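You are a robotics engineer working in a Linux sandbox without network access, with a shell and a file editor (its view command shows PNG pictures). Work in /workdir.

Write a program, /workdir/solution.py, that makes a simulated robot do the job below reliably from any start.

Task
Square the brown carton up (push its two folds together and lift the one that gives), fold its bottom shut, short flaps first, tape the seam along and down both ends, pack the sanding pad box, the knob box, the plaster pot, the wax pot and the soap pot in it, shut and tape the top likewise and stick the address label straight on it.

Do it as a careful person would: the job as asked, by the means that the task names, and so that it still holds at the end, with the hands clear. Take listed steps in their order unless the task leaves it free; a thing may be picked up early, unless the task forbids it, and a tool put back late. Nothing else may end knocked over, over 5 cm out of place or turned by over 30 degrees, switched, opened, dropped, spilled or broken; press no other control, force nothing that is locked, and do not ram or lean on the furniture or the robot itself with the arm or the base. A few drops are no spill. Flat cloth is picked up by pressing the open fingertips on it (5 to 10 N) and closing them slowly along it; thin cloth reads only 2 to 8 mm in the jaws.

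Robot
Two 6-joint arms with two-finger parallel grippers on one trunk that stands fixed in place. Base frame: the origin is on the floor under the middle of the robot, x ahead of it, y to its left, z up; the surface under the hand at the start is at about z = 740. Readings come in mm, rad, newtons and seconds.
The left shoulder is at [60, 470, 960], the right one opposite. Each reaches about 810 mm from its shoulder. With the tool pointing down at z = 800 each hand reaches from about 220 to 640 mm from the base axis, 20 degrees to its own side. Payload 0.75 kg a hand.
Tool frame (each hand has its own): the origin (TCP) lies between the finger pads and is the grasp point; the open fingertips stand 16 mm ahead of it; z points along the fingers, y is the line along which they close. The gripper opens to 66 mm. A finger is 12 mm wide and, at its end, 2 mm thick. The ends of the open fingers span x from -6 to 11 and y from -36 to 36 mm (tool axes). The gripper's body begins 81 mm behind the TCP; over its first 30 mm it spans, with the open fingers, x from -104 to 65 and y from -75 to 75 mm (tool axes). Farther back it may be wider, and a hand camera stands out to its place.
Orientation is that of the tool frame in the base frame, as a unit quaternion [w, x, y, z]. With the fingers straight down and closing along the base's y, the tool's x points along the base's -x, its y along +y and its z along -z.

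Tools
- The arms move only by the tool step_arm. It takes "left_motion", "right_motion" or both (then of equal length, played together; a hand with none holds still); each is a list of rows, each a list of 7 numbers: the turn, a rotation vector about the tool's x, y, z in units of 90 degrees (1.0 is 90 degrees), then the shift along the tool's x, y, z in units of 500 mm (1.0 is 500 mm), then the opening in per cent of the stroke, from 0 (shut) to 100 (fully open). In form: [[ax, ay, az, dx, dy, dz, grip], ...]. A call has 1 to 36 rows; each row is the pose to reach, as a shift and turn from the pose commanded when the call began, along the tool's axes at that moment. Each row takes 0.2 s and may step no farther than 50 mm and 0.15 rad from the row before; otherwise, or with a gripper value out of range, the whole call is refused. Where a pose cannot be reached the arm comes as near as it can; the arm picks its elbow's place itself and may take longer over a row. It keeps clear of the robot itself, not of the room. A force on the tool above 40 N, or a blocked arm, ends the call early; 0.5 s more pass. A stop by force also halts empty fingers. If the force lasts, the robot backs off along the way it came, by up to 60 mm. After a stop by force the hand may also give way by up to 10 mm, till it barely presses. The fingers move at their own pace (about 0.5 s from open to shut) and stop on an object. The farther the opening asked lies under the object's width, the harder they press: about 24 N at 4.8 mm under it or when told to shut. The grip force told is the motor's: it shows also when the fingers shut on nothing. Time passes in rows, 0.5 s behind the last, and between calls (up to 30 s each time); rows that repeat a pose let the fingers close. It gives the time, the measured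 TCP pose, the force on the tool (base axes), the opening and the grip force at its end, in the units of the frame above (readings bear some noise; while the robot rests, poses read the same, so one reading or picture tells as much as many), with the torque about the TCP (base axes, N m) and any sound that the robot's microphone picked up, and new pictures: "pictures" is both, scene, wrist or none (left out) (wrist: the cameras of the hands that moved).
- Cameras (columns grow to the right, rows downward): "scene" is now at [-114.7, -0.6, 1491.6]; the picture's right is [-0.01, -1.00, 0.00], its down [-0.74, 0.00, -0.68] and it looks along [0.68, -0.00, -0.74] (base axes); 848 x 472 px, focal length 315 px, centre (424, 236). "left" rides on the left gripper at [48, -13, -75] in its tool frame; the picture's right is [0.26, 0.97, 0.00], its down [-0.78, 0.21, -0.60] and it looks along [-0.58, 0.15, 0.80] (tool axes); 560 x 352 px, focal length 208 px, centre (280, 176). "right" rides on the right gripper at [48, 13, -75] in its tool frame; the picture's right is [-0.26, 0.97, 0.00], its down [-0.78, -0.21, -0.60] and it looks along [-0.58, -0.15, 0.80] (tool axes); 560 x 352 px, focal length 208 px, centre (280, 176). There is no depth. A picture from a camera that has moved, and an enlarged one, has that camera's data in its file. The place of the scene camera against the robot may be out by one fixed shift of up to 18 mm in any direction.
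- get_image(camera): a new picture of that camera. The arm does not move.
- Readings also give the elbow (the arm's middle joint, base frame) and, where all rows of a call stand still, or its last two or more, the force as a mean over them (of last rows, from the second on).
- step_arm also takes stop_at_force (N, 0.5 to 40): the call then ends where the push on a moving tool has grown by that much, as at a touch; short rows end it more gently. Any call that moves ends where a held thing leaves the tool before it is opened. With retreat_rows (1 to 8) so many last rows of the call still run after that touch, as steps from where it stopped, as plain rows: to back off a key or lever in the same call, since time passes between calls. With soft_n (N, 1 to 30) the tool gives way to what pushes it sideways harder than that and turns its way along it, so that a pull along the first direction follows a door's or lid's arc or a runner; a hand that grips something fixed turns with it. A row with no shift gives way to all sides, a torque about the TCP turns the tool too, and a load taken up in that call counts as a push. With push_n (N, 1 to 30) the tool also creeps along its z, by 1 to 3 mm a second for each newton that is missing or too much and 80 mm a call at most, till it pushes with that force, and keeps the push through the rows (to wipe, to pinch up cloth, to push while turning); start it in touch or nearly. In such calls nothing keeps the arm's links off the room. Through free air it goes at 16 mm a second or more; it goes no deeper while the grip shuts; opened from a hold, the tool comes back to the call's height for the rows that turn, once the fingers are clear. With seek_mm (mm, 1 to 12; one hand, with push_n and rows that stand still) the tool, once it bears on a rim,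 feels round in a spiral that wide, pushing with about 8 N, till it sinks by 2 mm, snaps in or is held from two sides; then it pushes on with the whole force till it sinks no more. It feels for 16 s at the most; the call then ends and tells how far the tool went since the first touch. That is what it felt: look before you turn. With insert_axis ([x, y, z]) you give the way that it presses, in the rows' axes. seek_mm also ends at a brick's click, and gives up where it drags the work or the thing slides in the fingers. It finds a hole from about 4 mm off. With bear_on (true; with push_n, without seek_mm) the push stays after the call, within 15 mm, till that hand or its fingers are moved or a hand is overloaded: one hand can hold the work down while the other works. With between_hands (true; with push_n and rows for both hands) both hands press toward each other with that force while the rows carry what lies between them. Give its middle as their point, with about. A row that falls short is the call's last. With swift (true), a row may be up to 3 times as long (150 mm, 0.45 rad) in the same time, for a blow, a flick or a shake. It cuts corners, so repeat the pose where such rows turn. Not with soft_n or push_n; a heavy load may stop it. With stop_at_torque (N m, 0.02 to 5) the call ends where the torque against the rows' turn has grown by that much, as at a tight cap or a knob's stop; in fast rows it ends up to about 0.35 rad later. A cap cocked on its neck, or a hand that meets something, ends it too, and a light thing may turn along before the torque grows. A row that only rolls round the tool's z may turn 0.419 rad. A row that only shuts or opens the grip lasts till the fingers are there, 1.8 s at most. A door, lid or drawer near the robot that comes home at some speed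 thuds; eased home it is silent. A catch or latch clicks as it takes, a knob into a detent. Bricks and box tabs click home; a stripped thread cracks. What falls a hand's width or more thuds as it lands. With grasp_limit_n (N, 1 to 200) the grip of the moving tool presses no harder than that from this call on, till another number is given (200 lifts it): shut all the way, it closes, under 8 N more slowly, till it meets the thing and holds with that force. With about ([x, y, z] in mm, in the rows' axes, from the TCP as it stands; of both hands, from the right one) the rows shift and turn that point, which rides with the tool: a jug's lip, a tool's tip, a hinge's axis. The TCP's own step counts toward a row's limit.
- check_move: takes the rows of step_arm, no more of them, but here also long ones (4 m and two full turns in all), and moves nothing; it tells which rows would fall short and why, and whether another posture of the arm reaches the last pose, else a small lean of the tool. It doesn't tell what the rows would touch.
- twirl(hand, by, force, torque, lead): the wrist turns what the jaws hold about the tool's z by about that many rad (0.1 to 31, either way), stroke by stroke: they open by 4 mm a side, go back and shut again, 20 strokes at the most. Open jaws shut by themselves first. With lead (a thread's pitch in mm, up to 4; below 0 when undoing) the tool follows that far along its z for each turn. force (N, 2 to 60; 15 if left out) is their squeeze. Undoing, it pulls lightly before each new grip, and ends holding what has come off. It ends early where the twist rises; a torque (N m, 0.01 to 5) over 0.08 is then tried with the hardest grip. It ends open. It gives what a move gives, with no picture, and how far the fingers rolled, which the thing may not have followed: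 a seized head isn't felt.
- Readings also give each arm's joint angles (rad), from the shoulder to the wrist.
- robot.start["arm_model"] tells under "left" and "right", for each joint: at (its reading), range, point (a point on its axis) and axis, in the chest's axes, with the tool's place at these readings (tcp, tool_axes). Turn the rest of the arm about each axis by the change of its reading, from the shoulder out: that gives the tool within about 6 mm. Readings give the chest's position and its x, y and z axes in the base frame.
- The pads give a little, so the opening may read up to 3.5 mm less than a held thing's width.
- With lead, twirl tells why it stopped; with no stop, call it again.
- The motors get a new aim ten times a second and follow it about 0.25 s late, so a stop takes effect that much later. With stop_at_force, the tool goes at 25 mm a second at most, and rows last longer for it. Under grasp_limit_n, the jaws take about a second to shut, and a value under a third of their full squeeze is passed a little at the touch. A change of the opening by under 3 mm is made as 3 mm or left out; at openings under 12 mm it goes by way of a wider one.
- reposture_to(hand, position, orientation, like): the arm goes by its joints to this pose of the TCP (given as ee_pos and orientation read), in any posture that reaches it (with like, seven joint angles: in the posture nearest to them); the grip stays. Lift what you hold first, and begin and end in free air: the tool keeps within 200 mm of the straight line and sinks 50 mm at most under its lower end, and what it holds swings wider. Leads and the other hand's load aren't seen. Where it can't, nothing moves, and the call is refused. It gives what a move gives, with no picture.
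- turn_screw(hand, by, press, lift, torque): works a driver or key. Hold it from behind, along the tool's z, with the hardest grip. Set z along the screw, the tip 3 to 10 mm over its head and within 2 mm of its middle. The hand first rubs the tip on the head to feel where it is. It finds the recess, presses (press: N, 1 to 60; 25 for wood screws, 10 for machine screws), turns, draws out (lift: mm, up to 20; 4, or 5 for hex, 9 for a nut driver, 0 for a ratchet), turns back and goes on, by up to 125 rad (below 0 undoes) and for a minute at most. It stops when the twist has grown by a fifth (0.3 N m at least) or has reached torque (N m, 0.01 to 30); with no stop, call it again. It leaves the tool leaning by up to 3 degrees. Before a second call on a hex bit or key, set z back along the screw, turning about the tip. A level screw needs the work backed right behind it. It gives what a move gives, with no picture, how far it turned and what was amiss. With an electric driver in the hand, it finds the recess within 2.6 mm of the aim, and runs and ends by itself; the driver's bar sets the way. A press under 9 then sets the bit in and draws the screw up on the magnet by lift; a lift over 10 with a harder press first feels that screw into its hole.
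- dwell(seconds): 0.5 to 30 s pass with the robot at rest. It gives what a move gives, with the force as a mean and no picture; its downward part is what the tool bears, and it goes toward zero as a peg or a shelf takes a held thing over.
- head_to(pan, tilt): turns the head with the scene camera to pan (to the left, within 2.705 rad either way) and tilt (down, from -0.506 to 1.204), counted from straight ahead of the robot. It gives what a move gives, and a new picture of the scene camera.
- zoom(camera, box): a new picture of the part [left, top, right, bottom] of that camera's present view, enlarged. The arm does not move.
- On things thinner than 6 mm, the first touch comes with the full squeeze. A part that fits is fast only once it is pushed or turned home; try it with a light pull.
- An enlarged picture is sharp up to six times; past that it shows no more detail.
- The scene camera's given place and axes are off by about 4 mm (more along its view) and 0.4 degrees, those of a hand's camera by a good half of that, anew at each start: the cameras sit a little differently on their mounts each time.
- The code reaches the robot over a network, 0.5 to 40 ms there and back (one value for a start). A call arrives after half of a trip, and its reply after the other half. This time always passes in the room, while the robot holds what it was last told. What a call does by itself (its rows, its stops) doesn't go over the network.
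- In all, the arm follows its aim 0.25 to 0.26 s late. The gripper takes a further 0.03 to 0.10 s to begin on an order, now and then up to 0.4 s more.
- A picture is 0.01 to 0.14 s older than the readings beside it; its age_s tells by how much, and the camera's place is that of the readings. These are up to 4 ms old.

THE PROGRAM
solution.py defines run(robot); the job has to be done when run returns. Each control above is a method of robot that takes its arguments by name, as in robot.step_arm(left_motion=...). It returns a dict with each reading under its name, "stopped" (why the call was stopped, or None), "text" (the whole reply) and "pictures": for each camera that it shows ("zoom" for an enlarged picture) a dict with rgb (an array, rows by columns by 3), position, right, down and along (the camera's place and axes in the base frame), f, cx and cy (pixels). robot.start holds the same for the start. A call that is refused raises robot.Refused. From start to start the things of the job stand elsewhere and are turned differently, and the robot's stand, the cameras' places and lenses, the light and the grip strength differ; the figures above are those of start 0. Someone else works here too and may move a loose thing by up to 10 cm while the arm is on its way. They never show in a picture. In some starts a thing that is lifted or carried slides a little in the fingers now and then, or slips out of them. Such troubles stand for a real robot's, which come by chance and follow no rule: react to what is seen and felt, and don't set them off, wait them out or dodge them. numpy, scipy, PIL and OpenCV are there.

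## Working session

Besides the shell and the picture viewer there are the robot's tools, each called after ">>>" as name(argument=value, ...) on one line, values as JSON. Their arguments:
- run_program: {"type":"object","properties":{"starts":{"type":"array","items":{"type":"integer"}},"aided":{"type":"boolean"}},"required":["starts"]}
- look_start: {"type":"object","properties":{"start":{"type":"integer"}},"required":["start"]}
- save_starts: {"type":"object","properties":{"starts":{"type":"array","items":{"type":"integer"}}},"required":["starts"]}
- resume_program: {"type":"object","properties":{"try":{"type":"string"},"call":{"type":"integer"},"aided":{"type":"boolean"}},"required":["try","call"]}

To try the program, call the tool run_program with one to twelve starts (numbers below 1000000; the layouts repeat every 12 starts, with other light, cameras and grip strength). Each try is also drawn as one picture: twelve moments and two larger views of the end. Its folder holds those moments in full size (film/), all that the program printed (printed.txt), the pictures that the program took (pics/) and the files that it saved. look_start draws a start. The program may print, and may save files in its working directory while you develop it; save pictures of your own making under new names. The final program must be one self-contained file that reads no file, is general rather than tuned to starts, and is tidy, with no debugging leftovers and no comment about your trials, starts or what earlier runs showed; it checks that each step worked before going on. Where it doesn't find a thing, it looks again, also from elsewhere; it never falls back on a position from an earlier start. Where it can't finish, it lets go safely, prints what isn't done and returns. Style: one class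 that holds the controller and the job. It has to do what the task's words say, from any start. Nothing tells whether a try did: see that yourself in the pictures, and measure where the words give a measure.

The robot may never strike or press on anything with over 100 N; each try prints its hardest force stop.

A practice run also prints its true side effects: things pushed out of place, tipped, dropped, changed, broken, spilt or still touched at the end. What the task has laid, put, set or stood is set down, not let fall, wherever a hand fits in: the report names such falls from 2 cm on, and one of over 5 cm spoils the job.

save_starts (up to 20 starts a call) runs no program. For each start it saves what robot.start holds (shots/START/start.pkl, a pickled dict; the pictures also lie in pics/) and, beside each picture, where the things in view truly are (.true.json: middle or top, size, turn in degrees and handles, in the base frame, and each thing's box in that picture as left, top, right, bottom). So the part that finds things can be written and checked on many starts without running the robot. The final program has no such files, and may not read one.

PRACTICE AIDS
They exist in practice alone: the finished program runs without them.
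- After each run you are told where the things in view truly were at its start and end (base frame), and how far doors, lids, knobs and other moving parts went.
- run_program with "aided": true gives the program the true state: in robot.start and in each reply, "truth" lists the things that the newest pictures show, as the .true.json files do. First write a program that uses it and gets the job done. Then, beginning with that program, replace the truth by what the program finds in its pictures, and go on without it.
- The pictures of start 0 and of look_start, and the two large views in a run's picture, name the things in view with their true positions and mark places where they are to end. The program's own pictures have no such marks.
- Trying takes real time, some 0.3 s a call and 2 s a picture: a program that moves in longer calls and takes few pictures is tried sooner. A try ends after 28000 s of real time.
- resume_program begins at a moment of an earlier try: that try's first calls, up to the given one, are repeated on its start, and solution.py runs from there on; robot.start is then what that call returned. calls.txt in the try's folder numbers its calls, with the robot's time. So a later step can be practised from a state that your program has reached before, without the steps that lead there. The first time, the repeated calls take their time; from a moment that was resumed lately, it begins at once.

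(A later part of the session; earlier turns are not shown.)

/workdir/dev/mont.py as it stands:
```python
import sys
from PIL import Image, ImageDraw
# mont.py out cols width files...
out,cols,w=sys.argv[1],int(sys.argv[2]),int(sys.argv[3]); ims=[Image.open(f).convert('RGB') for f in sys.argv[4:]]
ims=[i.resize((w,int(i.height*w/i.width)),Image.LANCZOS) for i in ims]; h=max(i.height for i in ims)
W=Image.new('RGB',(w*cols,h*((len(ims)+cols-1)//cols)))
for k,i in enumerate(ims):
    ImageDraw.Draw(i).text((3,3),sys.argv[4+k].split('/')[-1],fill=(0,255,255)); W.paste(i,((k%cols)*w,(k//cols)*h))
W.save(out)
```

```bash
cd /workdir && python dev/mont.py tmp/m.png 3 600 runs/078_start107/pics/{154_zoom,157_right,169_right,180_right}.png runs/077_start53/13[2-9]_fold*.jpg 2>&1 | tail -1; grep -h "fold_short_flaps" runs/077_start53/log.txt | cut -c1-210 | head -24; for s in 50 51 54 55 56 57 58 59 60 61 52; do grep -h "fold_short_flaps:3[45]" runs/077_start$s/log.txt | head -2 | cut -d'|' -f2,4,5 | cut -c1-110 | tr '\n' ' '; echo; done
```

```text
[115] fold_short_flaps:26 | l(-133,-69,247) e(-0,1,1)1d F(-0,-0,2) w66 | r(134,-71,244) e(0,-2,-1)0d F(1,-0,2) w66 || (332,-119,876)-39/90 bb-1.4 fb-1.4 lw90
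[117] fold_short_flaps:28 | l(-70,-65,193) e(3,-0,-3)1d F(2,-5,16) w65 | r(72,-70,192) e(-2,-2,-4)3d F(-2,2,18) w64 || (331,-120,876)-39/90 bb-1.4 fb5 lb107 lw91 rb108
[119] fold_short_flaps:29 | l(-87,-65,198) e(2,0,2)1d F(1,-2,18) w65 | r(88,-69,197) e(-1,-2,1)2d F(2,2,23) w63 || (331,-118,876)-39/90 bb-1.4 fb2.5 lb107 lw91 rb109
[121] fold_short_flaps:30 | r(81,-40,198) e(-5,1,-3)3d F(-6,1,18) w45 || (329,-120,876)-39/90 bb-1.4 fb65 lb107 lw91 rb105
[123] fold_short_flaps:31 | l(-136,-63,223) e(1,-1,-0)0d F(1,-5,-2) w66 || (330,-120,876)-39/90 bb-1.4 fb66 lb88 lw91 rb105
[125] fold_short_flaps:32 | r(86,-39,190) e(-6,4,0)3d F(-8,-1,21) w25 || (332,-117,876)-40/90 bb-1.4 fb78 lb89 lw92 rb105
[128] fold_short_flaps:34 | r(81,-60,212) e(-0,-0,-1)1d F(8,4,2) w65 || (339,-117,876)-41/90 bb-1.4 fb44 lb85 lw92 rb89
[130] fold_short_flaps:35 | r(137,-65,220) e(-2,-1,-3)1d F(-9,-3,-0) w66 || (339,-117,876)-41/90 bb-1.4 fb44 lb85 lw92 rb89
[132] fold_short_flaps:36 | l(-142,-57,312) e(-2,1,-4)0d F(-0,-0,-4) w66 | r(141,-58,310) e(0,-1,-6)1d F(0,0,-2) w66 || (339,-117,876)-41/90 bb-1.4 fb44 lb85 lw92 rb89
[134] fold_short_flaps:37 | l(-209,-24,337) e(-3,-1,1)0d F(1,-6,2) w66 | r(163,-131,332) e(1,-1,-4)0d F(10,2,2) w66 || (339,-117,876)-41/90 bb-1.4 fb44 lb85 lw92 rb89
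[441] fold_short_flaps:26 | l(-132,-69,163) e(1,0,1)0d F(-1,-2,2) w66 | r(133,-69,164) e(1,-0,1)0d F(1,0,2) w66 || (451,28,792)-42/90 bt-1.3 lt-1.0 lw89 rb90
[443] fold_short_flaps:28 | l(-75,-63,116) e(3,1,0)1d F(3,-6,7) w65 | r(71,-69,112) e(-6,3,-4)2d F(-8,-0,10) w65 || (451,28,792)-42/90 bt3.4 lb90 lt96 lw89 rb90 rt102
[445] fold_short_flaps:29 | l(-84,-63,117) e(4,1,1)1d F(1,-3,10) w65 | r(85,-68,115) e(-2,-0,-1)1d F(-4,1,12) w65 || (451,28,792)-42/90 bt3.3 lb90 lt97 lw89 rb90 rt102
[447] fold_short_flaps:30 | r(78,-40,119) e(-5,1,-3)2d F(-9,-3,12) w46 || (451,28,792)-42/90 bt60 lb90 lt100 lw89 rb90 rt96
[449] fold_short_flaps:31 | l(-136,-61,140) e(2,0,-0)1d F(2,-6,-3) w66 || (451,28,792)-42/90 bt60 ft-1.4 lt87 lw89 rb90 rt96
[451] fold_short_flaps:32 | r(81,-40,108) e(-8,5,-2)2d F(-9,-2,11) w29 || (451,27,792)-42/90 bb90 bt75 lt88 lw89 rb90 rt102
[454] fold_short_flaps:34 | r(79,-57,128) e(1,1,-1)0d F(8,4,-2) w66 || (452,28,792)-42/90 bb90 bt42 lt85 lw89 rb90 rt88
[456] fold_short_flaps:35 | r(138,-63,139) e(-0,-0,-1)1d F(-9,-3,0) w66 || (452,28,792)-42/90 bt42 lb90 lt85 lw89 rb90 rt88
[458] fold_short_flaps:36 | l(-142,-54,230) e(0,3,-3)1d F(0,0,-3) w66 | r(140,-57,229) e(0,-0,-3)1d F(0,1,-3) w66 || (452,28,792)-42/90 bt42 ft-1.4 lt85 lw89 rt88
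[460] fold_short_flaps:37 | l(-210,-25,255) e(-1,1,2)0d F(0,-4,-2) w66 | r(166,-127,253) e(2,0,0)1d F(8,1,-0) w66 || (452,28,792)-42/90 bt42 ft-1.4 lt85 lw89 rt88
 r(79,-57,214) e(-0,3,2)0d F(8,4,0) w66 | (349,-108,876)-39/90 bb-1.3 fb43 lb85 lw92 rb89  r(138,-63,227) e(-0,-0,4)1d F(-12,-4,-1) w66 | (349,-108,876)-39/90 bb-1.3 fb43 lb85 lw92 rb89 
 r(80,-59,212) e(-1,1,-1)0d F(9,5,1) w66 | (336,-113,876)-42/90 bb-1.3 fb44 lb85 lw92 rb89  r(136,-63,222) e(-1,1,-2)1d F(-10,-3,-0) w66 | (337,-114,876)-42/90 bb-1.3 fb44 lb85 lw92 rb89 
 r(80,-59,212) e(-1,1,-0)0d F(12,5,-0) w66 | (352,-98,876)-39/90 bb-1.3 fb43 lb84 lw92 rb89  r(136,-63,226) e(-2,1,3)0d F(-13,-4,0) w66 | (352,-98,876)-39/90 bb-1.3 fb43 lb84 lw92 rb89 
 r(81,-58,211) e(0,1,-1)0d F(8,4,2) w66 | (335,-119,876)-40/90 bb-1.3 fb44 lb85 lw92 rb89  r(137,-63,217) e(-1,0,-6)0d F(-12,-4,-1) w66 | (335,-120,876)-40/90 bb-1.3 fb44 lb85 lw92 rb89 
 r(80,-59,211) e(-1,0,-1)0d F(10,4,0) w66 | (341,-111,876)-42/90 bb-1.3 fb44 lb85 lw92 rb89  r(137,-65,223) e(-1,-1,-0)0d F(-11,-4,-1) w66 | (341,-111,876)-42/90 bb-1.3 fb44 lb85 lw92 rb89 
 r(82,-58,211) e(2,0,-2)0d F(10,4,-0) w66 | (344,-116,876)-43/90 bb-1.2 fb44 lb85 lw92 rb89  r(139,-63,222) e(1,-1,-1)0d F(-11,-3,-1) w66 | (344,-116,876)-43/90 bb-1.2 fb44 lb85 lw92 rb89 
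 r(85,-57,213) e(4,-1,1)1d F(11,5,-0) w66 | (350,-109,876)-39/90 bb-1.2 fb44 lb85 lw92 rb89  r(140,-63,228) e(2,-1,4)1d F(-12,-4,-0) w66 | (350,-109,876)-39/90 bb-1.2 fb44 lb85 lw92 rb89 
 r(79,-59,213) e(-1,2,1)0d F(9,5,-1) w66 | (352,-111,876)-40/90 bb-1.3 fb44 lb85 lw92 rb89  r(135,-64,226) e(-3,1,2)0d F(-12,-4,-1) w66 | (352,-111,876)-40/90 bb-1.3 fb43 lb85 lw92 rb89 
 r(80,-57,214) e(1,2,2)0d F(11,6,0) w66 | (350,-112,876)-39/90 bb-1.3 fb44 lb86 lw91 rb88  r(138,-62,228) e(0,1,4)0d F(-13,-4,-0) w66 | (350,-112,876)-39/90 bb-1.3 fb44 lb86 lw91 rb88 
 r(79,-58,211) e(-1,2,-1)0d F(10,4,-0) w66 | (348,-104,876)-42/90 bb-1.3 fb44 lb85 lw92 rb89  r(136,-63,226) e(-1,1,2)0d F(-11,-3,-1) w66 | (348,-104,876)-42/90 bb-1.3 fb44 lb85 lw92 rb89 
 r(77,-60,213) e(-4,2,0)0d F(11,5,-0) w66 | (362,-103,876)-41/90 bb-1.2 fb42 lb84 lw92 rb89  r(135,-65,226) e(-3,0,2)1d F(-8,-3,-1) w66 | (362,-103,876)-41/90 bb-1.2 fb42 lb84 lw92 rb89 
```

View /workdir/tmp/m.png

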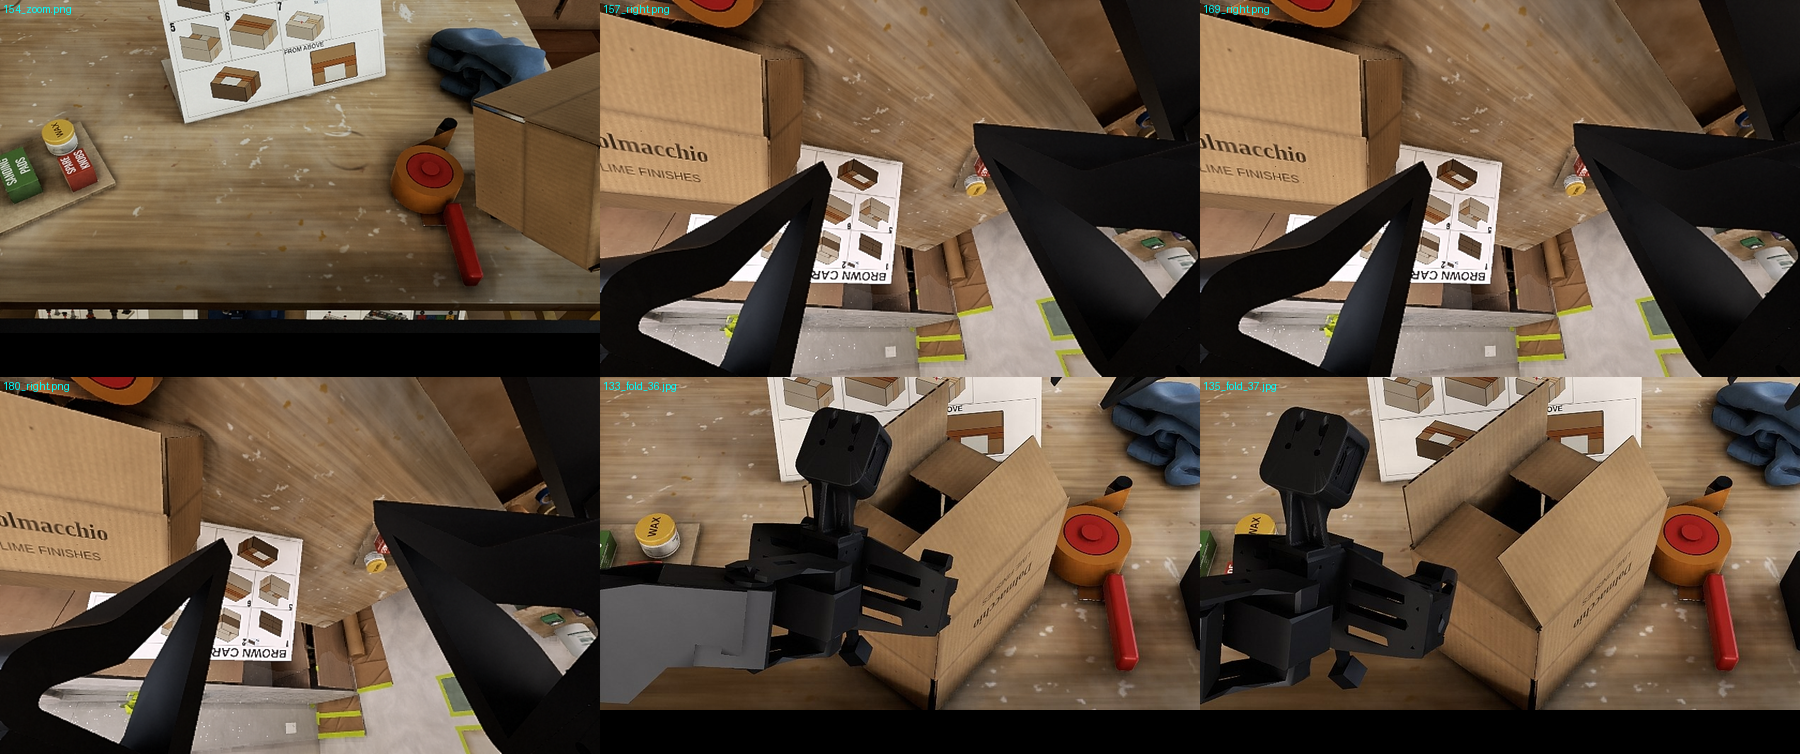

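```bash
cd /workdir && cp tmp/src_077/55_fold.py src/55_fold.py && grep -n "def \|^    @" src/30_sight.py src/40_find.py | grep def; sed -n '/def carton_shape/,/def see_sleeve/p' src/40_find.py | head -90; sed -n '/def seal/,$p' src/60_tape.py
```

```text
src/30_sight.py:3:    def picture(self, camera, box=None):
src/30_sight.py:12:    def view_of(data):
src/30_sight.py:17:    def true_scene_view(view, error):
src/30_sight.py:21:    def true_hand_view(view, hand, q, offset, mount):
src/30_sight.py:26:    def box_round(self, points):
src/30_sight.py:35:    def look_at(self, centre, size):
src/30_sight.py:40:    def look_from(self, hand):
src/30_sight.py:45:    def look_towards(self, hand, target, azimuth, dip, distance):
src/30_sight.py:54:    def texture(view, ground):
src/30_sight.py:62:    def match_patches(self, view, ground, pattern, known, reach):
src/30_sight.py:82:    def table_map(self, tiles, error):
src/30_sight.py:98:    def fit_errors(self, tiles, shots):
src/30_sight.py:102:        def hand_view(x, hand, q, view):
src/30_sight.py:106:        def misfit(x, pairs):
src/30_sight.py:128:    def calibrate(self):
src/40_find.py:5:    def edge_field(view, faint):
src/40_find.py:13:    def edge_scores(view, field, lines):
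src/40_find.py:23:    def likeness(view, colour, bridge=1):
src/40_find.py:30:    def fit(self, view, shape, guess, reach, yaw_reach, faint=0.03):
src/40_find.py:36:        def agreement(blurred, places, R):
src/40_find.py:55:    def found(self, view, shape, guess, reach, yaw_reach, least, faint=0.03):
src/40_find.py:60:    def search(self, name, centre, size, find, hand=None):
src/40_find.py:70:    def find_flat(self, view):
src/40_find.py:79:    def see_flat(self):
src/40_find.py:85:    def sleeve_shape(angle):
src/40_find.py:93:    def see_sleeve(self):
src/40_find.py:95:        def find(view):
src/40_find.py:105:    def carton_shape(self, view, base, state):
src/40_find.py:114:    def see_carton(self, base, state, hand='right', reach=110):
src/40_find.py:117:        def find(view):
src/40_find.py:125:    def resemblance(self, base, state, reach=110):
src/40_find.py:130:    def check_carton_unmoved(self):
src/40_find.py:138:    def shape_of(good, eye=None):
src/40_find.py:151:    def fit_good(self, view, good, guess, reach, yaw_reach=10):
src/40_find.py:155:    def find_good(self, view, good):
src/40_find.py:166:    def see_goods(self, goods):
src/40_find.py:168:        def find(view):
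src/40_find.py:174:    def find_gun(self, view):
src/40_find.py:182:    def gun_below(self, gun):
src/40_find.py:188:    def see_gun_in_hand(self):
src/40_find.py:202:    def see_gun(self):
src/40_find.py:205:    def find_label(self, view, guess, reach, corners=LABEL):
src/40_find.py:211:    def see_label(self, guess, reach, corners=LABEL, hand='right'):
    def carton_shape(self, view, base, state):
        """The standing carton with its upper flaps in this state."""
        top, eye = base + WALL, (view.origin - self.carton.p) @ self.carton.R
        walls = [line for a, b in chain(*rectangle(top * Z, 247, 177)) if (eye - a)[:2] @ (a + b)[:2] > 0
                 for line in chain(a - top * Z, a, b, b - top * Z)]
        flaps = [flap_edges(side + opposite, top, angles) for side, angles in zip((90, 0), state) if len(angles)
                 for opposite in (0, 180)]
        return Shape(walls, flaps=flaps)

    def see_carton(self, base, state, hand='right', reach=110):
        least = iter((0.3, 0.42) if hand else [0.2])   # a hand's camera is more easily deceived than the head's

        def find(view):
            self.looks = self.carton_shape(view, base, state)
            return self.found(view, self.looks, self.carton, reach, reach / 4, next(least), CARD_EDGE)

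        size = (290 + reach, 290 + reach, base + WALL + FLAP)
        self.carton = self.search('carton', self.carton.p + size[2] / 2 * Z, size, find, hand)
        return self.carton

    def resemblance(self, base, state, reach=110):
        """How much the carton looks as if it stood with its upper flaps in this state."""
        view = self.look_at(self.carton.p + (base + WALL + FLAP) / 2 * Z, (400, 400, base + WALL + FLAP))
        return self.fit(view, self.carton_shape(view, base, state), self.carton, reach, reach / 4, CARD_EDGE)[1]

    def check_carton_unmoved(self):
        """With the hands about to touch the carton, see that it is still where it was seen."""
        view = self.look_at(self.carton.p + 90 * Z, (440, 560, 180))
        there, anywhere = (self.fit(view, self.looks, self.carton, reach, reach / 4, 0.02)[1] for reach in (12, 110))
        if anywhere > there + 0.08:
            raise Trouble('the carton has been moved')

    @staticmethod
    def shape_of(good, eye=None):
        """A good's top; with the camera's place in the good's axes, also what it sees of the sides."""
        length, width, height = good.size
        top = height * Z
        corners = ring(top, length / 2) if good.round else rectangle(top, length, width)
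        lines = chain(*corners)
        if eye is not None and good.round:
            foot = ring(0 * Z, length / 2, azimuth_of(eye) - 88, azimuth_of(eye) + 88, 1)
            lines += 2 * [(point, point + top) for point in foot]
        elif eye is not None:
            lines += box_edges(corners, eye)
        return Shape(lines, [top + f * (corner - top) for corner in corners for f in (0.5, 0.8)], good.colour)

    def fit_good(self, view, good, guess, reach, yaw_reach=10):
        shape = self.shape_of(good, (view.origin - guess.p) @ guess.R)
        return self.fit(view, shape, guess, reach, 0 if good.round else yaw_reach, 0.02)

    def find_good(self, view, good):
        """Where a good stands, or None."""
        guess = Way(vec(500, 390, BOARD), np.eye(3))
        if good.round:
            pose, score = self.fit_good(view, good, self.fit_good(view, good, guess, 240)[0], 6)
        else:
            rough, _ = self.fit(view, self.shape_of(good), guess, 240, 90)
            pose, score = max((self.fit_good(view, good, Way(rough.p, rough.R @ turn(Z, yaw)), 45) for yaw in (0, 90)),
                              key=lambda fit: fit[1])
        return pose if score > (0.3 if good.round else 0.15) else None

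    def see_goods(self, goods):
        """Where those of these goods stand that are seen; the first has to be."""
        def find(view):
            poses = {good: self.find_good(view, good) for good in goods}
            return poses[goods[0]] and {good: pose for good, pose in poses.items() if pose}

        return self.search(goods[0].name, vec(500, 390, BOARD + 30), (500, 440, 80), find, 'left')

    def find_gun(self, view):
        """The lying tape gun, or None."""
        top = ROLL + 25 * Z
        lines = chain(*ring(top, 53)) + chain(*ring(top, 36.5))
        lines += 3 * chain((-25, -8, -12), (-148, -8, -12)) + 3 * chain((-25, -27.5, 11), (-148, -27.5, 11))
        spots = ring(top, 26, count=6) + [vec(x, -18.5, 10) for x in range(-140, -40, 15)]
        return self.found(view, Shape(lines, spots, RED), Way(vec(440, -300, TABLE + 29), np.eye(3)), 160, 40, 0.2)

    def gun_below(self, gun):
        """Where the right hand, which is over the handle, sees the gun; None if it is not about there."""
        lines = [line for radius in (53, 36.5) for line in chain(*ring(ROLL + 25 * Z, radius, 130, 230, 5))]
        lines += 3 * [((-35, across, 11), (-145, across, 11)) for across in (-8, -29)]
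        return self.found(self.look_from('right'), Shape(lines), gun, 14, 3, 0.6)

    def see_gun_in_hand(self):
        """Measure how the gun has slid in the fingers and turned about the line on which they close."""
        (p, R), plane, hub = self.pose('right'), turn(X, 90), ROLL + 25 * Z
        guess = Way((GUN_IN_HAND.p + GUN_IN_HAND.R @ hub) @ plane, plane.T @ GUN_IN_HAND.R @ plane.T)
        view = self.look_at(p + R @ plane @ guess.p, (190, 190, 190))
        view = view._replace(origin=(view.origin - p) @ R @ plane, axes=(R @ plane).T @ view.axes)
        lines = np.array([line for radius in (36.5, 53) for line in chain(*ring(0 * Z, radius, count=18))])
    def seal(self, base):
        """Shut the long flaps and tape them."""
        self.shut_long_flaps(base)
        self.take_gun()
        self.draw_tape(base)
        self.strips += 1
        self.put_gun_back()
        self.check_tape(base)
        self.strips = 0
```

```bash
cd /workdir && sed -n '/def evidence/,/def search/p' src/40_find.py | head -5; sed -n 1,95p src/40_find.py; sed -n 1,60p dev/dry.py
```

```text
    # ---------------------------------------------------------------- finding things

    @staticmethod
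    def edge_field(view, faint):
        """For each pixel the doubled direction of its edge, of length near one where the edge is clear."""
        image = cv2.GaussianBlur(np.log(view.rgb.astype(np.float32) + 30), (0, 0), 1)
        gx, gy = (cv2.Sobel(image, cv2.CV_32F, *order) / 8 for order in ((1, 0), (0, 1)))
        xx, yy, xy = (gx * gx).mean(-1), (gy * gy).mean(-1), (gx * gy).mean(-1)
        return np.stack([yy - xx, -2 * xy], -1) / (xx + yy + faint ** 2)[..., None]

    @staticmethod
    def edge_scores(view, field, lines):
        """How well each group of lines runs along edges: about 0 to 1."""
        ends = project(view, lines.reshape(len(lines), -1, 2, 3))
        start, run = ends[:, :, 0], ends[:, :, 1] - ends[:, :, 0]
        pixels = start[:, :, None] + run[:, :, None] * np.linspace(0.06, 0.94, 10)[:, None]
        values = sample(field, pixels.reshape(len(lines), -1, 2)).reshape(pixels.shape).mean(2)
        doubled = 2 * np.arctan2(run[..., 1], run[..., 0])
        return (values[..., 0] * np.cos(doubled) + values[..., 1] * np.sin(doubled)).reshape(lines.shape[:-2]).mean(-1)

    @staticmethod
    def likeness(view, colour, bridge=1):
        """For each pixel, from 0 to 1, how much it is like this colour; gaps so wide in pixels are bridged."""
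        ratio = np.log(cv2.blur(view.rgb, (2, 2)).astype(np.float32) + 20) - np.log(np.float32(colour) + 20)
        brighter = ratio.mean(-1)
        like = np.exp(-((ratio - brighter[..., None]) ** 2).sum(-1) / 0.25 ** 2 - brighter ** 2 / 0.5 ** 2)
        return cv2.morphologyEx(like, cv2.MORPH_CLOSE, np.ones((bridge, bridge)))

    def fit(self, view, shape, guess, reach, yaw_reach, faint=0.03):
        """The place and yaw near a guess at which a shape agrees best with a view, and how well (0 to 1)."""
        lines, field = np.array(shape.lines, float), self.edge_field(view, faint)
        size, pixel = np.ptp(lines[..., :2], axis=(0, 1)).max(), np.linalg.norm(guess.p - view.origin) / view.f
        likeness = None if shape.colour is None else self.likeness(view, shape.colour, int(10 / pixel) * 2 + 1)

        def agreement(blurred, places, R):
            score = np.mean([self.edge_scores(view, blurred, part @ R.T + places[:, None, None, None]).max(1)
                             for part in (lines[None], *shape.flaps)], 0)
            if likeness is None:
                return score
            coloured = sample(likeness, project(view, np.array(shape.spots) @ R.T + places[:, None])).mean(1)
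            return score * (0.05 + 0.95 * coloured ** 2)

        best, spans = vec(*guess.p[:2], azimuth_of(guess.R[:, 0])), vec(reach, reach, yaw_reach)
        for step in [step for step in (5.0, 2.0, 0.7) if step < reach / 2]:
            steps = vec(step, step, np.degrees(2 * step / size))
            grids = [b + np.arange(-(r // s), r // s + 1) * s for b, r, s in zip(best, spans, steps)]
            places = np.array(list(product(grids[0], grids[1], [guess.p[2]])))
            blurred = cv2.GaussianBlur(field, (0, 0), max(0.5 * step / pixel, 0.8))
            scores = np.array([agreement(blurred, places, turn(Z, yaw)) for yaw in grids[2]])
            i, j = np.unravel_index(scores.argmax(), scores.shape)
            best, spans = vec(*places[j, :2], grids[2][i]), np.minimum(1.7 * steps, spans)
        return Way(vec(*best[:2], guess.p[2]), turn(Z, best[2])), scores[i, j]

    def found(self, view, shape, guess, reach, yaw_reach, least, faint=0.03):
        """The pose of a shape near a guess, or None where it agrees less than the least."""
        pose, score = self.fit(view, shape, guess, reach, yaw_reach, faint)
        return pose if score > least else None

    def search(self, name, centre, size, find, hand=None):
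        """Find a thing in a space with the scene camera; failing that, look with a free hand."""
        pose = find(self.look_at(centre, size))
        if pose is None and hand:
            azimuth = azimuth_of(centre - SHOULDER * vec(1, SIDE[hand], 1))
            pose = find(self.look_towards(hand, centre, azimuth, 60, 320))
        if pose is None:
            raise Trouble(f'the {name} is not seen')
        return pose

    def find_flat(self, view):
        """The middle of the flat carton, with x towards its right fold, or None."""
        lines = []
        for w in (-1, 1):
            lines += chain((-202.5, 55 * w, 7.5), (-202.5, 131 * w, 7.5), (-37.5, 131 * w, 13.5), (-37.5, 55 * w, 13.5))
            lines += chain((-32.5, 55 * w, 13.5), (-32.5, 135 * w, 13.5), (202.5, 135 * w, 13.5), (202.5, 55 * w, 13.5))
        self.looks = Shape(lines)
        return self.found(view, self.looks, standing_at(440, 0, -90), 170, 35, 0.4)

    def see_flat(self):
        """The flat carton: the middle of its lowest long wall, with x towards the right fold."""
        self.carton = self.search('flat carton', vec(450, 0, TABLE), (480, 640, 0), self.find_flat, 'left')
        return Way(self.carton.p - 85 * self.carton.R[:, 0], self.carton.R)

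    @staticmethod
    def sleeve_shape(angle):
        """The opened carton on its long wall, with its short walls at this angle."""
        lean, top = 85 * np.cos(np.radians(angle)) * X, (170 * np.sin(np.radians(angle)) + 5) * Z
        lines = chain(vec(-118, -135, 2) - lean, vec(118, -135, 2) - lean)
        lines += [(vec(x, -131, 8) - lean, vec(x, -131, -6) + top + lean) for x in (-122, 122)]
        lines += [(vec(x, -50, 0) + top + lean, vec(x, 50, 0) + top + lean) for x in (-123.5, 123.5)]
        return Shape(lines + chain(*rectangle(top + lean, 236, 270)))

    def see_sleeve(self):
        """Find the opened carton, and tell the angle of its short walls."""
        def find(view):
"""kinematic dry run of the job on the layouts: python dev/dry.py [starts]"""
import os, sys, builtins, traceback
sys.path.insert(0,'/workdir/dev'); import lays
src=''.join(open(f).read() for f in sorted(lays.glob.glob('/workdir/src/[0-8]*.py'))); G={'__name__':'sol'}
exec(compile(src,'solution.py','exec'),G); globals().update({k:v for k,v in G.items() if not k.startswith('__')}); G['DEAD_BAND']=0*DEAD_BAND; G['STIFFNESS']=STIFFNESS*1e3
def hull(h,q,grip):
    p,R=forward(h,q); g=grip*.33; S=[]
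    for s in (-1,1):
        for z,r in ((14,3),(0,7),(-20,12),(-45,20)): S.append((vec(2,s*(g+r),z),r))
        for y in (20,55): S.append((vec(0,s*y,-88),21))
    S+=[(vec(55,-13*SIDE[h],-78),13),(vec(35,-8*SIDE[h],-95),10),(vec(-82,0,-110),32),(vec(-40,0,-125),22),(vec(0,0,-130),28),(vec(0,0,-165),32),(vec(0,0,-200),36)]
    held=F.b.held
    if h=='right' and F.b.arms[h].weight:
        S+=[(held.p+held.R@vec(38+28*np.cos(a),9.5+28*np.sin(a),0),27) for a in np.arange(6)*1.047]+[(held.p+held.R@vec(141.5,-50.5,c),12) for c in (-16,0,16)]+[(held.p+held.R@vec(a,b,0),14) for a,b in ((-140,-18.5),(-110,-18.5),(100,-25))]
    C=[p+R@c for c,r in S]; r=[r for c,r in S]
    W=p-R[:,2]*199.7; E=SHOULDER*vec(1,SIDE[h],1)+about(2,-SIDE[h]*q[0])@about(1,q[1])@UPPER_ARM
    for f in (.15,.3,.45,.6,.8,1): C.append(W+f*(E-W)); r.append(32)
    return np.array(C),np.array(r,float)
class Fake:
    Refused=ZeroDivisionError
    def __init__(s): s.q={h:PARKED.copy() for h in HANDS}; s.g={h:100. for h in HANDS}; s.t=0; s.n=0; s.start=s.reply(); s.flags={}
    def reply(s,stopped=None):
        o=dict(t=round(s.t,1),stopped=stopped,text='heard: rip')
        for h in HANDS:
            p,R=forward(h,s.q[h]); x,y,z,w=Rotation.from_matrix(R).as_quat()
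            o.update({h+'_ee_pos':p,h+'_orientation':[w,x,y,z],h+'_joint angles':np.insert(s.q[h],2,0),h+'_grip_width':s.g[h]*.66,h+'_ft_force':[0,0,0]})
        return o
    def dwell(s,seconds): s.t+=seconds; return s.reply()
    def step_arm(s,**k):
        s.n+=1; rows={h:k[h+'_motion'] for h in HANDS if h+'_motion' in k}; P0={h:forward(h,s.q[h]) for h in rows}
        st=[f for f in traceback.extract_stack() if f.filename=='solution.py']; swinging=any(f.name=='swing_to' for f in st)
        fr=[f for f in st if f.name not in ('call','play','move','shift','touch','swing_to','enter','park','settle','roll')][-1]; where=f'{s.b.stepname[-6:]} {fr.name}:{fr.lineno}'
        def flag(key,v): s.flags[where,key]=min(s.flags.get((where,key),1e9),v)
        N=len(next(iter(rows.values()))); prev=dict(P0)
        if 'stop_at_force' in k: N=4
        for i in range(N):
            for h in rows:
                r=np.array(rows[h][i]); p,R=P0[h][0]+P0[h][1]@r[3:6]*500,P0[h][1]@from_rotvec(r[:3]*np.pi/2)
                if np.linalg.norm(p-prev[h][0])>50 or np.linalg.norm(rotvec(R.T@prev[h][1]))>.15: flag(h+' ROWSTEP',-np.linalg.norm(p-prev[h][0]))
                prev[h]=p,R; q=inverse(h,p,R)
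                if abs(q-s.q[h]).max()>.4: flag(h+' jump',-abs(q-s.q[h]).max())
                s.q[h]=q; s.g[h]=r[6]; m=np.minimum(q-JOINT_MIN,JOINT_MAX-q)
                if m.min()<.06: flag(h+f' limit{m.argmin()+1}',m.min())
            H={h:hull(h,s.q[h],s.g[h]) for h in HANDS}
            d=(np.linalg.norm(H['left'][0][:,None]-H['right'][0][None],axis=2)-H['left'][1][:,None]-H['right'][1][None]).min()
            if d<15: flag('HANDS',d)
            for h in rows:
                C,r=H[h]; d=(np.linalg.norm(np.maximum(C[:,[0,2]]-(190,833),0),axis=1)-r).min()
                if d<22: flag(h+' deck',d)
                d=(C[:,2]-r)[C[:,0]>240].min(initial=999)-740
                if d<-3: flag(h+' table',d)
                for name,(w,size) in s.b.obstacles().items():
                    if not swinging and (name=='carton' or (name,fr.name) in (('gun','take_gun'),('gun','put_gun_back'),('handle','take_gun'),('handle','put_gun_back'),('feeder','take_label')) or name[:4]==s.b.stepname[9:13]): continue
                    L=(C-vec(*w.p[:2],TABLE+size[2]/2))@w.R; e=np.maximum(abs(L)-vec(*size)/2,0)
                    if name=='gun' or 'pot' in name: e=np.c_[np.maximum(np.hypot(L[:,0],L[:,1])-size[0]/2,0),e[:,2]]
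                    d=(np.linalg.norm(e,axis=1)-r).min()
                    if d<(18 if swinging else 6): flag(h+' '+name+' swing'*swinging,d)
        s.t+=N*.2+.5
        return s.reply('touch' if 'stop_at_force' in k else None)
class Mock(Packer):
```

```bash
cd /workdir && sed -n 60,130p dev/dry.py; sed -n 1,45p src/30_sight.py; cat dev/off.py | head -20; cat runs/078_start105/pics/495_zoom.json | head -c 700; ls runs/077_start53/*_see.view | tr '\n' ' '
```

```text
class Mock(Packer):
    def setup(s,L):
        s.L=L; s.goods={g:L.goods[h] for g,h in zip(GOODS,lays.GOODS)}; s.flat=L.flat; s.size=None; s.w=2
    def attempt(s,name,*a):
        s.stepname=name; ok=Packer.attempt(s,name,*a)
        if name.startswith('pack'): s.goods.pop(a[1])
        return ok
    def obstacles(s):
        o={g.name:(w,(*g.size[:2],g.size[2]+9)) for g,w in s.goods.items()}; L=s.L
        o['feeder']=(Way(L.label.p+25*L.label.R[:,0],L.label.R),(118,120,75)); o['leaflet']=(Way(vec(760,-20,0),np.eye(3)),(170,480,260))
        if not s.gun: o['gun']=(Way(L.gun.p+L.gun.R@ROLL,L.gun.R),(106,106,58)); o['handle']=(Way(L.gun.p+L.gun.R@vec(-88,-18.5,0),L.gun.R),(130,22,43))
        if s.size and s.carton: o['carton']=(s.carton,s.size)
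        return o
    def calibrate(s): pass
    def settle(s,*a,**k): pass
    def look_at(s,*a): pass
    look_from=look_at
    def see_flat(s): return s.flat
    def check_carton_unmoved(s): pass
    def resemblance(s,base,state,reach=0): return 0 if s.size==(247,270,177) else .5 if state is OPEN else .6
    def taped_side_up(s): s.tk=getattr(s,'tk',0)+1; s.see_carton(*((BOTTOM_UP,SHUT),(UPRIGHT,OPEN))[s.tk>1]); return s.tk==1
    def see_gun_in_hand(s):
        R=turn(Y,-float(os.environ.get('PIV',47.5)))@np.diag([1.,-1,-1]); s.held=Way(vec(10,0,0)-R@HANDLE,R); s.arms['right'].contact=s.held.p+R@ROLLER
    def slide_flat(s,flat,goal): Packer.slide_flat(s,flat,goal); s.flat=goal; print('   goal',goal.p[:2],round(azimuth_of(goal.R[:,0])),end=' ')
    def see_sleeve(s): s.size=(247,270,177); return 86
    def carry_round(s,base): s.size=(247,177,base+189); Packer.carry_round(s,base)
    def see_carton(s,base,state,*a): s.size=(247,177,base+WALL+(CARD if state is SHUT else FLAP)); return s.carton
    def tape_seen(s,*a): return np.ones(1,bool)
    def gap_seen(s,*a): return False
    def see_goods(s,goods): return {g:s.goods[g] for g in goods}
    def see_gun(s): s.w=22; return s.L.gun
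    def gun_below(s,g): return g
    def point(s,h,c=FINGERTIP): s.k=getattr(s,'k',0)+1; return Packer.point(s,h,c)
    def see_label(s,guess,reach,*a): return s.L.label if reach>100 else guess
    def find_label(s,v,g,r): s.lk=getattr(s,'lk',0)+1; return g if s.lk==1 else None
    def fit_good(s,v,good,g,*a): return g,1
    def plan_packing(s,*a): r=Packer.plan_packing(s,*a); s.w=r[0]; return r
    def width(s,h): return s.w
if os.environ.get("SP"): G["SHUT_PLACE"]=eval(os.environ["SP"])
ALL={}
for st in (list(map(int,sys.argv[1:])) or range(12)):
    F=Fake(); F.b=Mock(F); F.b.setup(lays.layout(st)); print(st,end=' '); F.b.work(); print('t',round(F.t),'calls',F.n)
    for k,v in F.flags.items(): ALL.setdefault(k,[]).append(f'{st}:{v:.2f}' if 'limit' in k[1] or 'jump' in k[1] else f'{st}:{v:.0f}')
for k,v in ALL.items(): print(*k,' '.join(v) if len(v)<7 else f'{len(v)}x {min(v,key=lambda x:float(x.split(":")[1]))}')
    # ---------------------------------------------------------------- cameras and calibration

    def picture(self, camera, box=None):
        """A new picture with the camera's place as the robot reads it."""
        if box is None:
            data = self.call('get_image', camera=camera)['pictures'][camera]
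        else:
            data = self.call('zoom', camera=camera, box=[int(b) for b in box])['pictures']['zoom']
        return self.view_of(data)

    @staticmethod
    def view_of(data):
        axes = np.array([data[name] for name in ('right', 'down', 'along')], float).T
        return View(data['rgb'], vec(*data['position']), axes, data['f'], vec(data['cx'], data['cy']))

    @staticmethod
    def true_scene_view(view, error):
        return view._replace(origin=view.origin + error[:3], axes=from_rotvec(error[3:]) @ view.axes)

    @staticmethod
    def true_hand_view(view, hand, q, offset, mount):
        (p0, R0), (p1, R1) = forward(hand, q), forward(hand, q + offset)
        return view._replace(origin=p1 + R1 @ ((view.origin - p0) @ R0 + mount[:3]),
                             axes=R1 @ from_rotvec(mount[3:]) @ R0.T @ view.axes)

    def box_round(self, points):
        """The part of the scene camera's picture that holds these points."""
        height, width = self.overview.rgb.shape[:2]
        pixels = project(self.true_scene_view(self.overview, self.scene_error), points)
        low, high = pixels.min(0), pixels.max(0)
        size = np.minimum(max(*((high - low) / (width, height)), 1 / 6), 1) * vec(width, height)
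        corner = np.clip((low + high - size) / 2, 0, (width, height) - size)
        return np.r_[corner, corner + size]

    def look_at(self, centre, size):
        """An enlarged picture of the space of this size round centre, by the scene camera."""
        corners = centre + np.array(list(product((-0.5, 0.5), repeat=3))) * size
        return self.true_scene_view(self.picture('scene', self.box_round(corners)), self.scene_error)

    def look_from(self, hand):
        self.wait(STILL)
        view, arm = self.picture(hand), self.arms[hand]
        return self.true_hand_view(view, hand, self.read_joints(hand), arm.offset, arm.mount)

    def look_towards(self, hand, target, azimuth, dip, distance):
# offline use: from off import *
import glob, os, sys, pickle, json
os.chdir('/workdir')
exec(''.join(open(f).read() for f in sorted(glob.glob('src/[0-8]*.py'))))
from PIL import Image
np.set_printoptions(precision=1, suppress=True, linewidth=200)
P = Packer.__new__(Packer)
def loadview(f):
    v, truth = pickle.load(open(f + '.view', 'rb')); return View(np.array(Image.open(f + '.png').convert('RGB')), *v[1:]), truth
def draw(view, lines, im=None, col=(0, 255, 0)):
    im = view.rgb.copy() if im is None else im
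    for a, b in project(view, lines): cv2.line(im, tuple(((a - .5) * 16).astype(int)), tuple(((b - .5) * 16).astype(int)), col, 1, cv2.LINE_AA, 4)
    return im
def fmt(q): return (np.degrees(q)).round().astype(int).tolist()
def follow(h, path):
    span=max(np.linalg.norm(w.p-w.R[:,2]*199.7-SHOULDER*vec(1,SIDE[h],1)) for w in path)
    try: return f'ease {ease(h,path):.2f} span {span:.0f} '+' '.join(str(fmt(inverse(h,w.p,w.R))).replace(' ','') for w in (path if len(path)<4 else [path[0],path[len(path)//2],path[-1]]))
    except Trouble: return f'UNREACH span {span:.0f}'
{"position": [-118.0, -0.1, 1486.9], "right": [-0.0011, -1.0, 0.0], "down": [-0.7698, 0.0008, -0.6383], "along": [0.6383, -0.0007, -0.7698], "f": 875.3, "cx": 362.2, "cy": 188.8, "age_s": 0.105}runs/077_start53/039_see.view runs/077_start53/040_see.view runs/077_start53/041_see.view runs/077_start53/051_see.view runs/077_start53/083_see.view runs/077_start53/085_see.view runs/077_start53/106_see.view runs/077_start53/137_see.view runs/077_start53/140_see.view runs/077_start53/150_see.view runs/077_start53/166_see.view runs/077_start53/168_see.view runs/077_start53/202_see.view runs/077_start53/253_see.view runs/077_start53/259_see.view runs/077_start53/261_see.view runs/077_start53/274_see.view runs/077_start53/277_see.view runs/077_start53/289_see.view runs/077_start53/290_see.view runs/077_start53/316_see.view runs/077_start53/317_see.view runs/077_start53/346_see.view runs/077_start53/347_see.view runs/077_start53/375_see.view runs/077_start53/376_see.view runs/077_start53/402_see.view runs/077_start53/403_see.view runs/077_start53/432_see.view runs/077_start53/463_see.view runs/077_start53/466_see.view runs/077_start53/477_see.view runs/077_start53/491_see.view runs/077_start53/500_see.view runs/077_start53/516_see.view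 runs/077_start53/518_see.view runs/077_start53/547_see.view runs/077_start53/598_see.view runs/077_start53/604_see.view runs/077_start53/605_see.view runs/077_start53/627_see.view runs/077_start53/641_see.view runs/077_start53/642_see.view runs/077_start53/655_see.view runs/077_start53/656_see.view 
```

```bash
cd /workdir && sed -n 1,95p src/70_pack.py; for s in 50 51 52 53 54 55 56 57 58 59 60 61; do echo $s $(sed -n '/step 12/,/step 13/p' runs/077_start$s/log.txt | grep "fold_short_flaps:\(30\|32\|34\)" | cut -d'|' -f2,4 | sed 's/F([^)]*)//; s/[lrf]b90//g; s/bb90//' | tr '\n' '/'); done
```

```text
    # ---------------------------------------------------------------- packing

    @staticmethod
    def carry(start, end):
        """A way from over the goods to over the carton, which rises above the flaps first."""
        spin = from_rotvec(rotvec(end.R @ start.R.T) / 4)
        return [Way(vec(*(0.75 * start.p + 0.25 * end.p)[:2], end.p[2]), spin @ start.R), end]

    def plan_packing(self, good, standing, carton):
        """The way points that take a good, from the side where the hand has most room, and set it in its place."""
        pose, lift, up = standing[good], max(14, good.size[2] - 21) * Z, TABLE + WALL + FLAP
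        others = [(other, standing[other]) for other in standing if other != good]
        target = carton.p + carton.R @ good.place + lift
        R = carton.R @ frame(heading(good.yaw, 90 - good.lean), x=-heading(good.yaw))
        clear = up + 6 - ((hand_outline(0) - FINGERTIP) @ R.T)[48:, 2].min()
        inside = [tip_at(vec(*target[:2], up + 22) + lift - 20 * carton.R[:, 0], turn(carton.R[:, 1], -14) @ R),
                  tip_at(vec(*target[:2], clear), R), tip_at(target + 9 * Z, R), tip_at(target, R)]
        options, sides = [], range(0, 360, 15 if good.round else 180 if good.size[0] > 60 else 90)
        for side, more in product(sides, (0, 8) if good.round else (0, -8, -14)):
            azimuth = azimuth_of(pose.R[:, 0]) + side
            R = frame(heading(azimuth, 90 - good.lean - more), x=-heading(azimuth))
            grasp = tip_at(pose.p + lift, R)
            before = Way(grasp.p - 70 * R[:, 2], R)
            swept = np.concatenate([p + hand_outline(66) @ R.T for p in np.linspace(before.p, grasp.p, 6)])
            path = [Way(before.p + 80 * Z, R), before, grasp, Way(grasp.p + 120 * Z, R)]
            margin = ease('left', path + self.carry(path[3], inside[0]) + inside)
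            if margin > 0:
                width = good.size[0 if side % 180 else 1]
                merit = min(room_round(others, swept), 20) + 40 * min(margin, 0.3) - 1.5 * abs(more)
                options.append((merit, width, more, path))
        if not options:
            raise Trouble(f'the {good.name} is out of reach')
        _, width, more, path = max(options, key=lambda option: option[0])
        sunk = good.size[0] / 2 * np.sin(np.radians(abs(more))) * Z
        return width, path, inside[:2] + [Way(way.p + sunk / 2, way.R) for way in inside[2:]]

    def set_back(self, path):
        """Stand the good in the left hand where it was taken from."""
        self.enter(left=path)
        self.move(left=Way(path[1].p + 10 * Z, path[1].R), step=15)
        self.settle('left')
        self.move(left=path[1], step=3)
        self.move(left=Way(grip=100.0))
        self.unload('left')
        self.move(left=path[2:])

    def lower_into_carton(self, over, low):
        """Lower the held good almost to its place; where it meets another, try a little to the side. Tell how far."""
        for aside in (0 * X, -9 * X, 9 * Y, -9 * Y) @ self.carton.R.T:
            self.move(left=Way(over.p + aside, over.R), step=20)
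            self.move(left=Way(low.p + aside, low.R), step=12)
            if self.pose('left')[0][2] < low.p[2] + 12:
                self.settle('left')
                return aside
        raise Trouble('there is no room in the carton')

    def pack(self, good):
        """Take a good from where it stands and set it down in the carton."""
        if good in self.packed:
            return
        carton = self.put_in_place(UPRIGHT)
        standing = self.see_goods(GOODS[GOODS.index(good):])
        standing[good], _ = self.fit_good(self.look_at(standing[good].p + 30 * Z, (160, 160, 80)), good,
                                          standing[good], 35)
        width, (above, before, grasp, high), inside = self.plan_packing(good, standing, carton)
        self.enter(left=[above], grip=100.0)
        self.move(left=before)
        self.settle('left')
        views = self.look_from('left'), self.look_at(standing[good].p + 30 * Z, (160, 160, 80))
        if max(self.fit_good(view, good, standing[good], 5, 3)[1] for view in views) < 0.25:
            raise Trouble(f'the {good.name} is no longer where it was seen')
        self.move(left=grasp, step=15)
        self.settle('left')
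        self.move(left=Way(grip=0.0))
        if abs(self.width('left') - width) > 8:
            raise Trouble(f'the {good.name} is not between the fingers')
        self.load('left', lambda: self.set_back([high, grasp, before, above]))
        self.move(left=[high] + self.carry(high, inside[0]))
        self.move(left=inside[1], step=20)
        self.settle('left')
        self.check_carton_unmoved()
        aside = self.lower_into_carton(*inside[1:3])
        self.move(left=Way(inside[3].p + aside), step=3)
        if not self.holds('left'):
            raise Trouble(f'the {good.name} has slipped out of the fingers')
        self.move(left=Way(grip=min(100.0, (width + 9) / 0.66)))
        self.unload('left')
        self.packed.add(good)
        self.move(left=Way(inside[1].p + aside), step=15)
        self.move(left=inside[0])
        self.park('left')

    # ---------------------------------------------------------------- labelling

50 r(79,-40,117) e(-5,1,-4)2d w45 | (454,34,792)-39/90 bt61 lt98 lw90 rt96/ r(82,-40,107) e(-7,4,-4)2d w27 | (454,34,792)-39/90 bt77 lt89 lw90 rt103/ r(78,-59,128) e(-0,1,-1)0d w66 | (455,34,792)-39/90 bt44 lt86 lw90 rt87/
51 r(77,-39,119) e(-5,3,-2)2d w46 | (451,29,792)-41/90 bt60 lt88 lw89 rt94/ r(80,-38,108) e(-9,7,-2)2d w30 | (451,27,792)-41/90 bt75 lt89 lw89 rt102/ r(77,-57,129) e(0,3,-1)0d w66 | (452,28,792)-40/90 bt41 lt86 lw89 rt88/
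52 r(85,-42,117) e(-2,-5,-4)2d w44 | (460,23,792)-41/90 bt63 lt104 lw88 rt98/ r(92,-42,106) e(-2,-4,-4)2d w21 | (461,24,792)-41/90 bt80 lt89 lw88 rt101/ r(82,-58,128) e(3,-1,-1)0d w65 | (435,25,792)-30/90 bt45 lt86 lw88 rt88/
53 r(78,-40,119) e(-5,1,-3)2d w46 | (451,28,792)-42/90 bt60 lt100 lw89 rt96/ r(81,-40,108) e(-8,5,-2)2d w29 | (451,27,792)-42/90 bt75 lt88 lw89 rt102/ r(79,-57,128) e(1,1,-1)0d w66 | (452,28,792)-42/90 bt42 lt85 lw89 rt88/
54 r(77,-41,117) e(-7,0,-5)2d w46 | (454,33,792)-38/90 bt62 lt103 lw90 rt99/ r(80,-40,108) e(-9,5,-2)3d w30 | (455,33,792)-38/90 bt75 lt89 lw90 rt103/ r(78,-60,129) e(-1,0,-0)0d w65 | (456,33,792)-38/90 bt42 lt87 lw90 rt86/
55 r(79,-43,118) e(-6,-2,-3)2d w45 | (449,29,792)-37/90 bt59 lt97 lw90 rt94/ r(81,-42,107) e(-10,3,-3)2d w31 | (449,28,792)-38/90 bt74 lt89 lw90 rt102/ r(78,-61,129) e(-2,-0,-1)0d w66 | (451,29,792)-37/90 bt41 lt86 lw90 rt87/
56 r(79,-42,117) e(-6,-1,-4)2d w46 | (455,30,792)-40/90 bt60 lt94 lw90 rt98/ r(82,-41,106) e(-9,3,-4)2d w27 | (455,30,792)-40/90 bt76 lt89 lw90 rt103/ r(78,-59,128) e(-1,1,-2)1d w66 | (457,30,792)-39/90 bt42 lt86 lw90 rt87/
57 r(79,-42,115) e(-5,-1,-7)2d w46 | (456,28,792)-41/90 bt62 lt98 lw89 rt100/ r(82,-41,107) e(-9,4,-3)2d w30 | (456,27,792)-41/90 bt74 lt89 lw89 rt101/ r(81,-59,128) e(1,-1,-1)1d w66 | (433,25,792)-29/90 bt42 lt86 lw89 rt87/
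58 r(82,-41,120) e(-3,-2,-1)2d w46 | (454,38,792)-39/90 bt59 lt98 lw90 rt92/ r(85,-39,107) e(-5,3,-3)3d w26 | (454,37,792)-39/90 bt77 lt89 lw90 rt102/ r(81,-59,128) e(2,-1,-1)0d w66 | (426,33,792)-26/90 bt43 lt86 lw90 rt87/
59 r(80,-40,118) e(-4,-0,-3)2d w46 | (458,28,792)-40/90 bt61 lt107 lw89 rt97/ r(82,-39,108) e(-7,5,-2)2d w28 | (458,28,792)-40/90 bt76 lt89 lw89 rt102/ r(82,-58,129) e(3,-1,-1)0d w66 | (434,24,792)-28/90 bt43 lt86 lw89 rt87/
60 r(79,-43,117) e(-6,-1,-4)2d w46 | (456,18,792)-42/90 bt61 lt90 lw89 rt97/ r(82,-42,108) e(-9,3,-2)2d w30 | (456,18,792)-42/90 bt74 lt88 lw88 rt100/ r(80,-59,128) e(1,-1,-1)1d w66 | (430,15,792)-29/90 bt40 lt85 lw89 rt88/
61 r(81,-42,118) e(-4,-2,-4)2d w45 | (453,32,792)-40/90 bt61 lt94 lw89 rt95/ r(84,-41,107) e(-7,2,-3)2d w27 | (453,32,792)-40/90 bt76 lt89 lw89 rt102/ r(81,-60,128) e(1,-2,-2)0d w66 | (427,28,792)-28/90 bt42 lt85 lw89 rt88/
```

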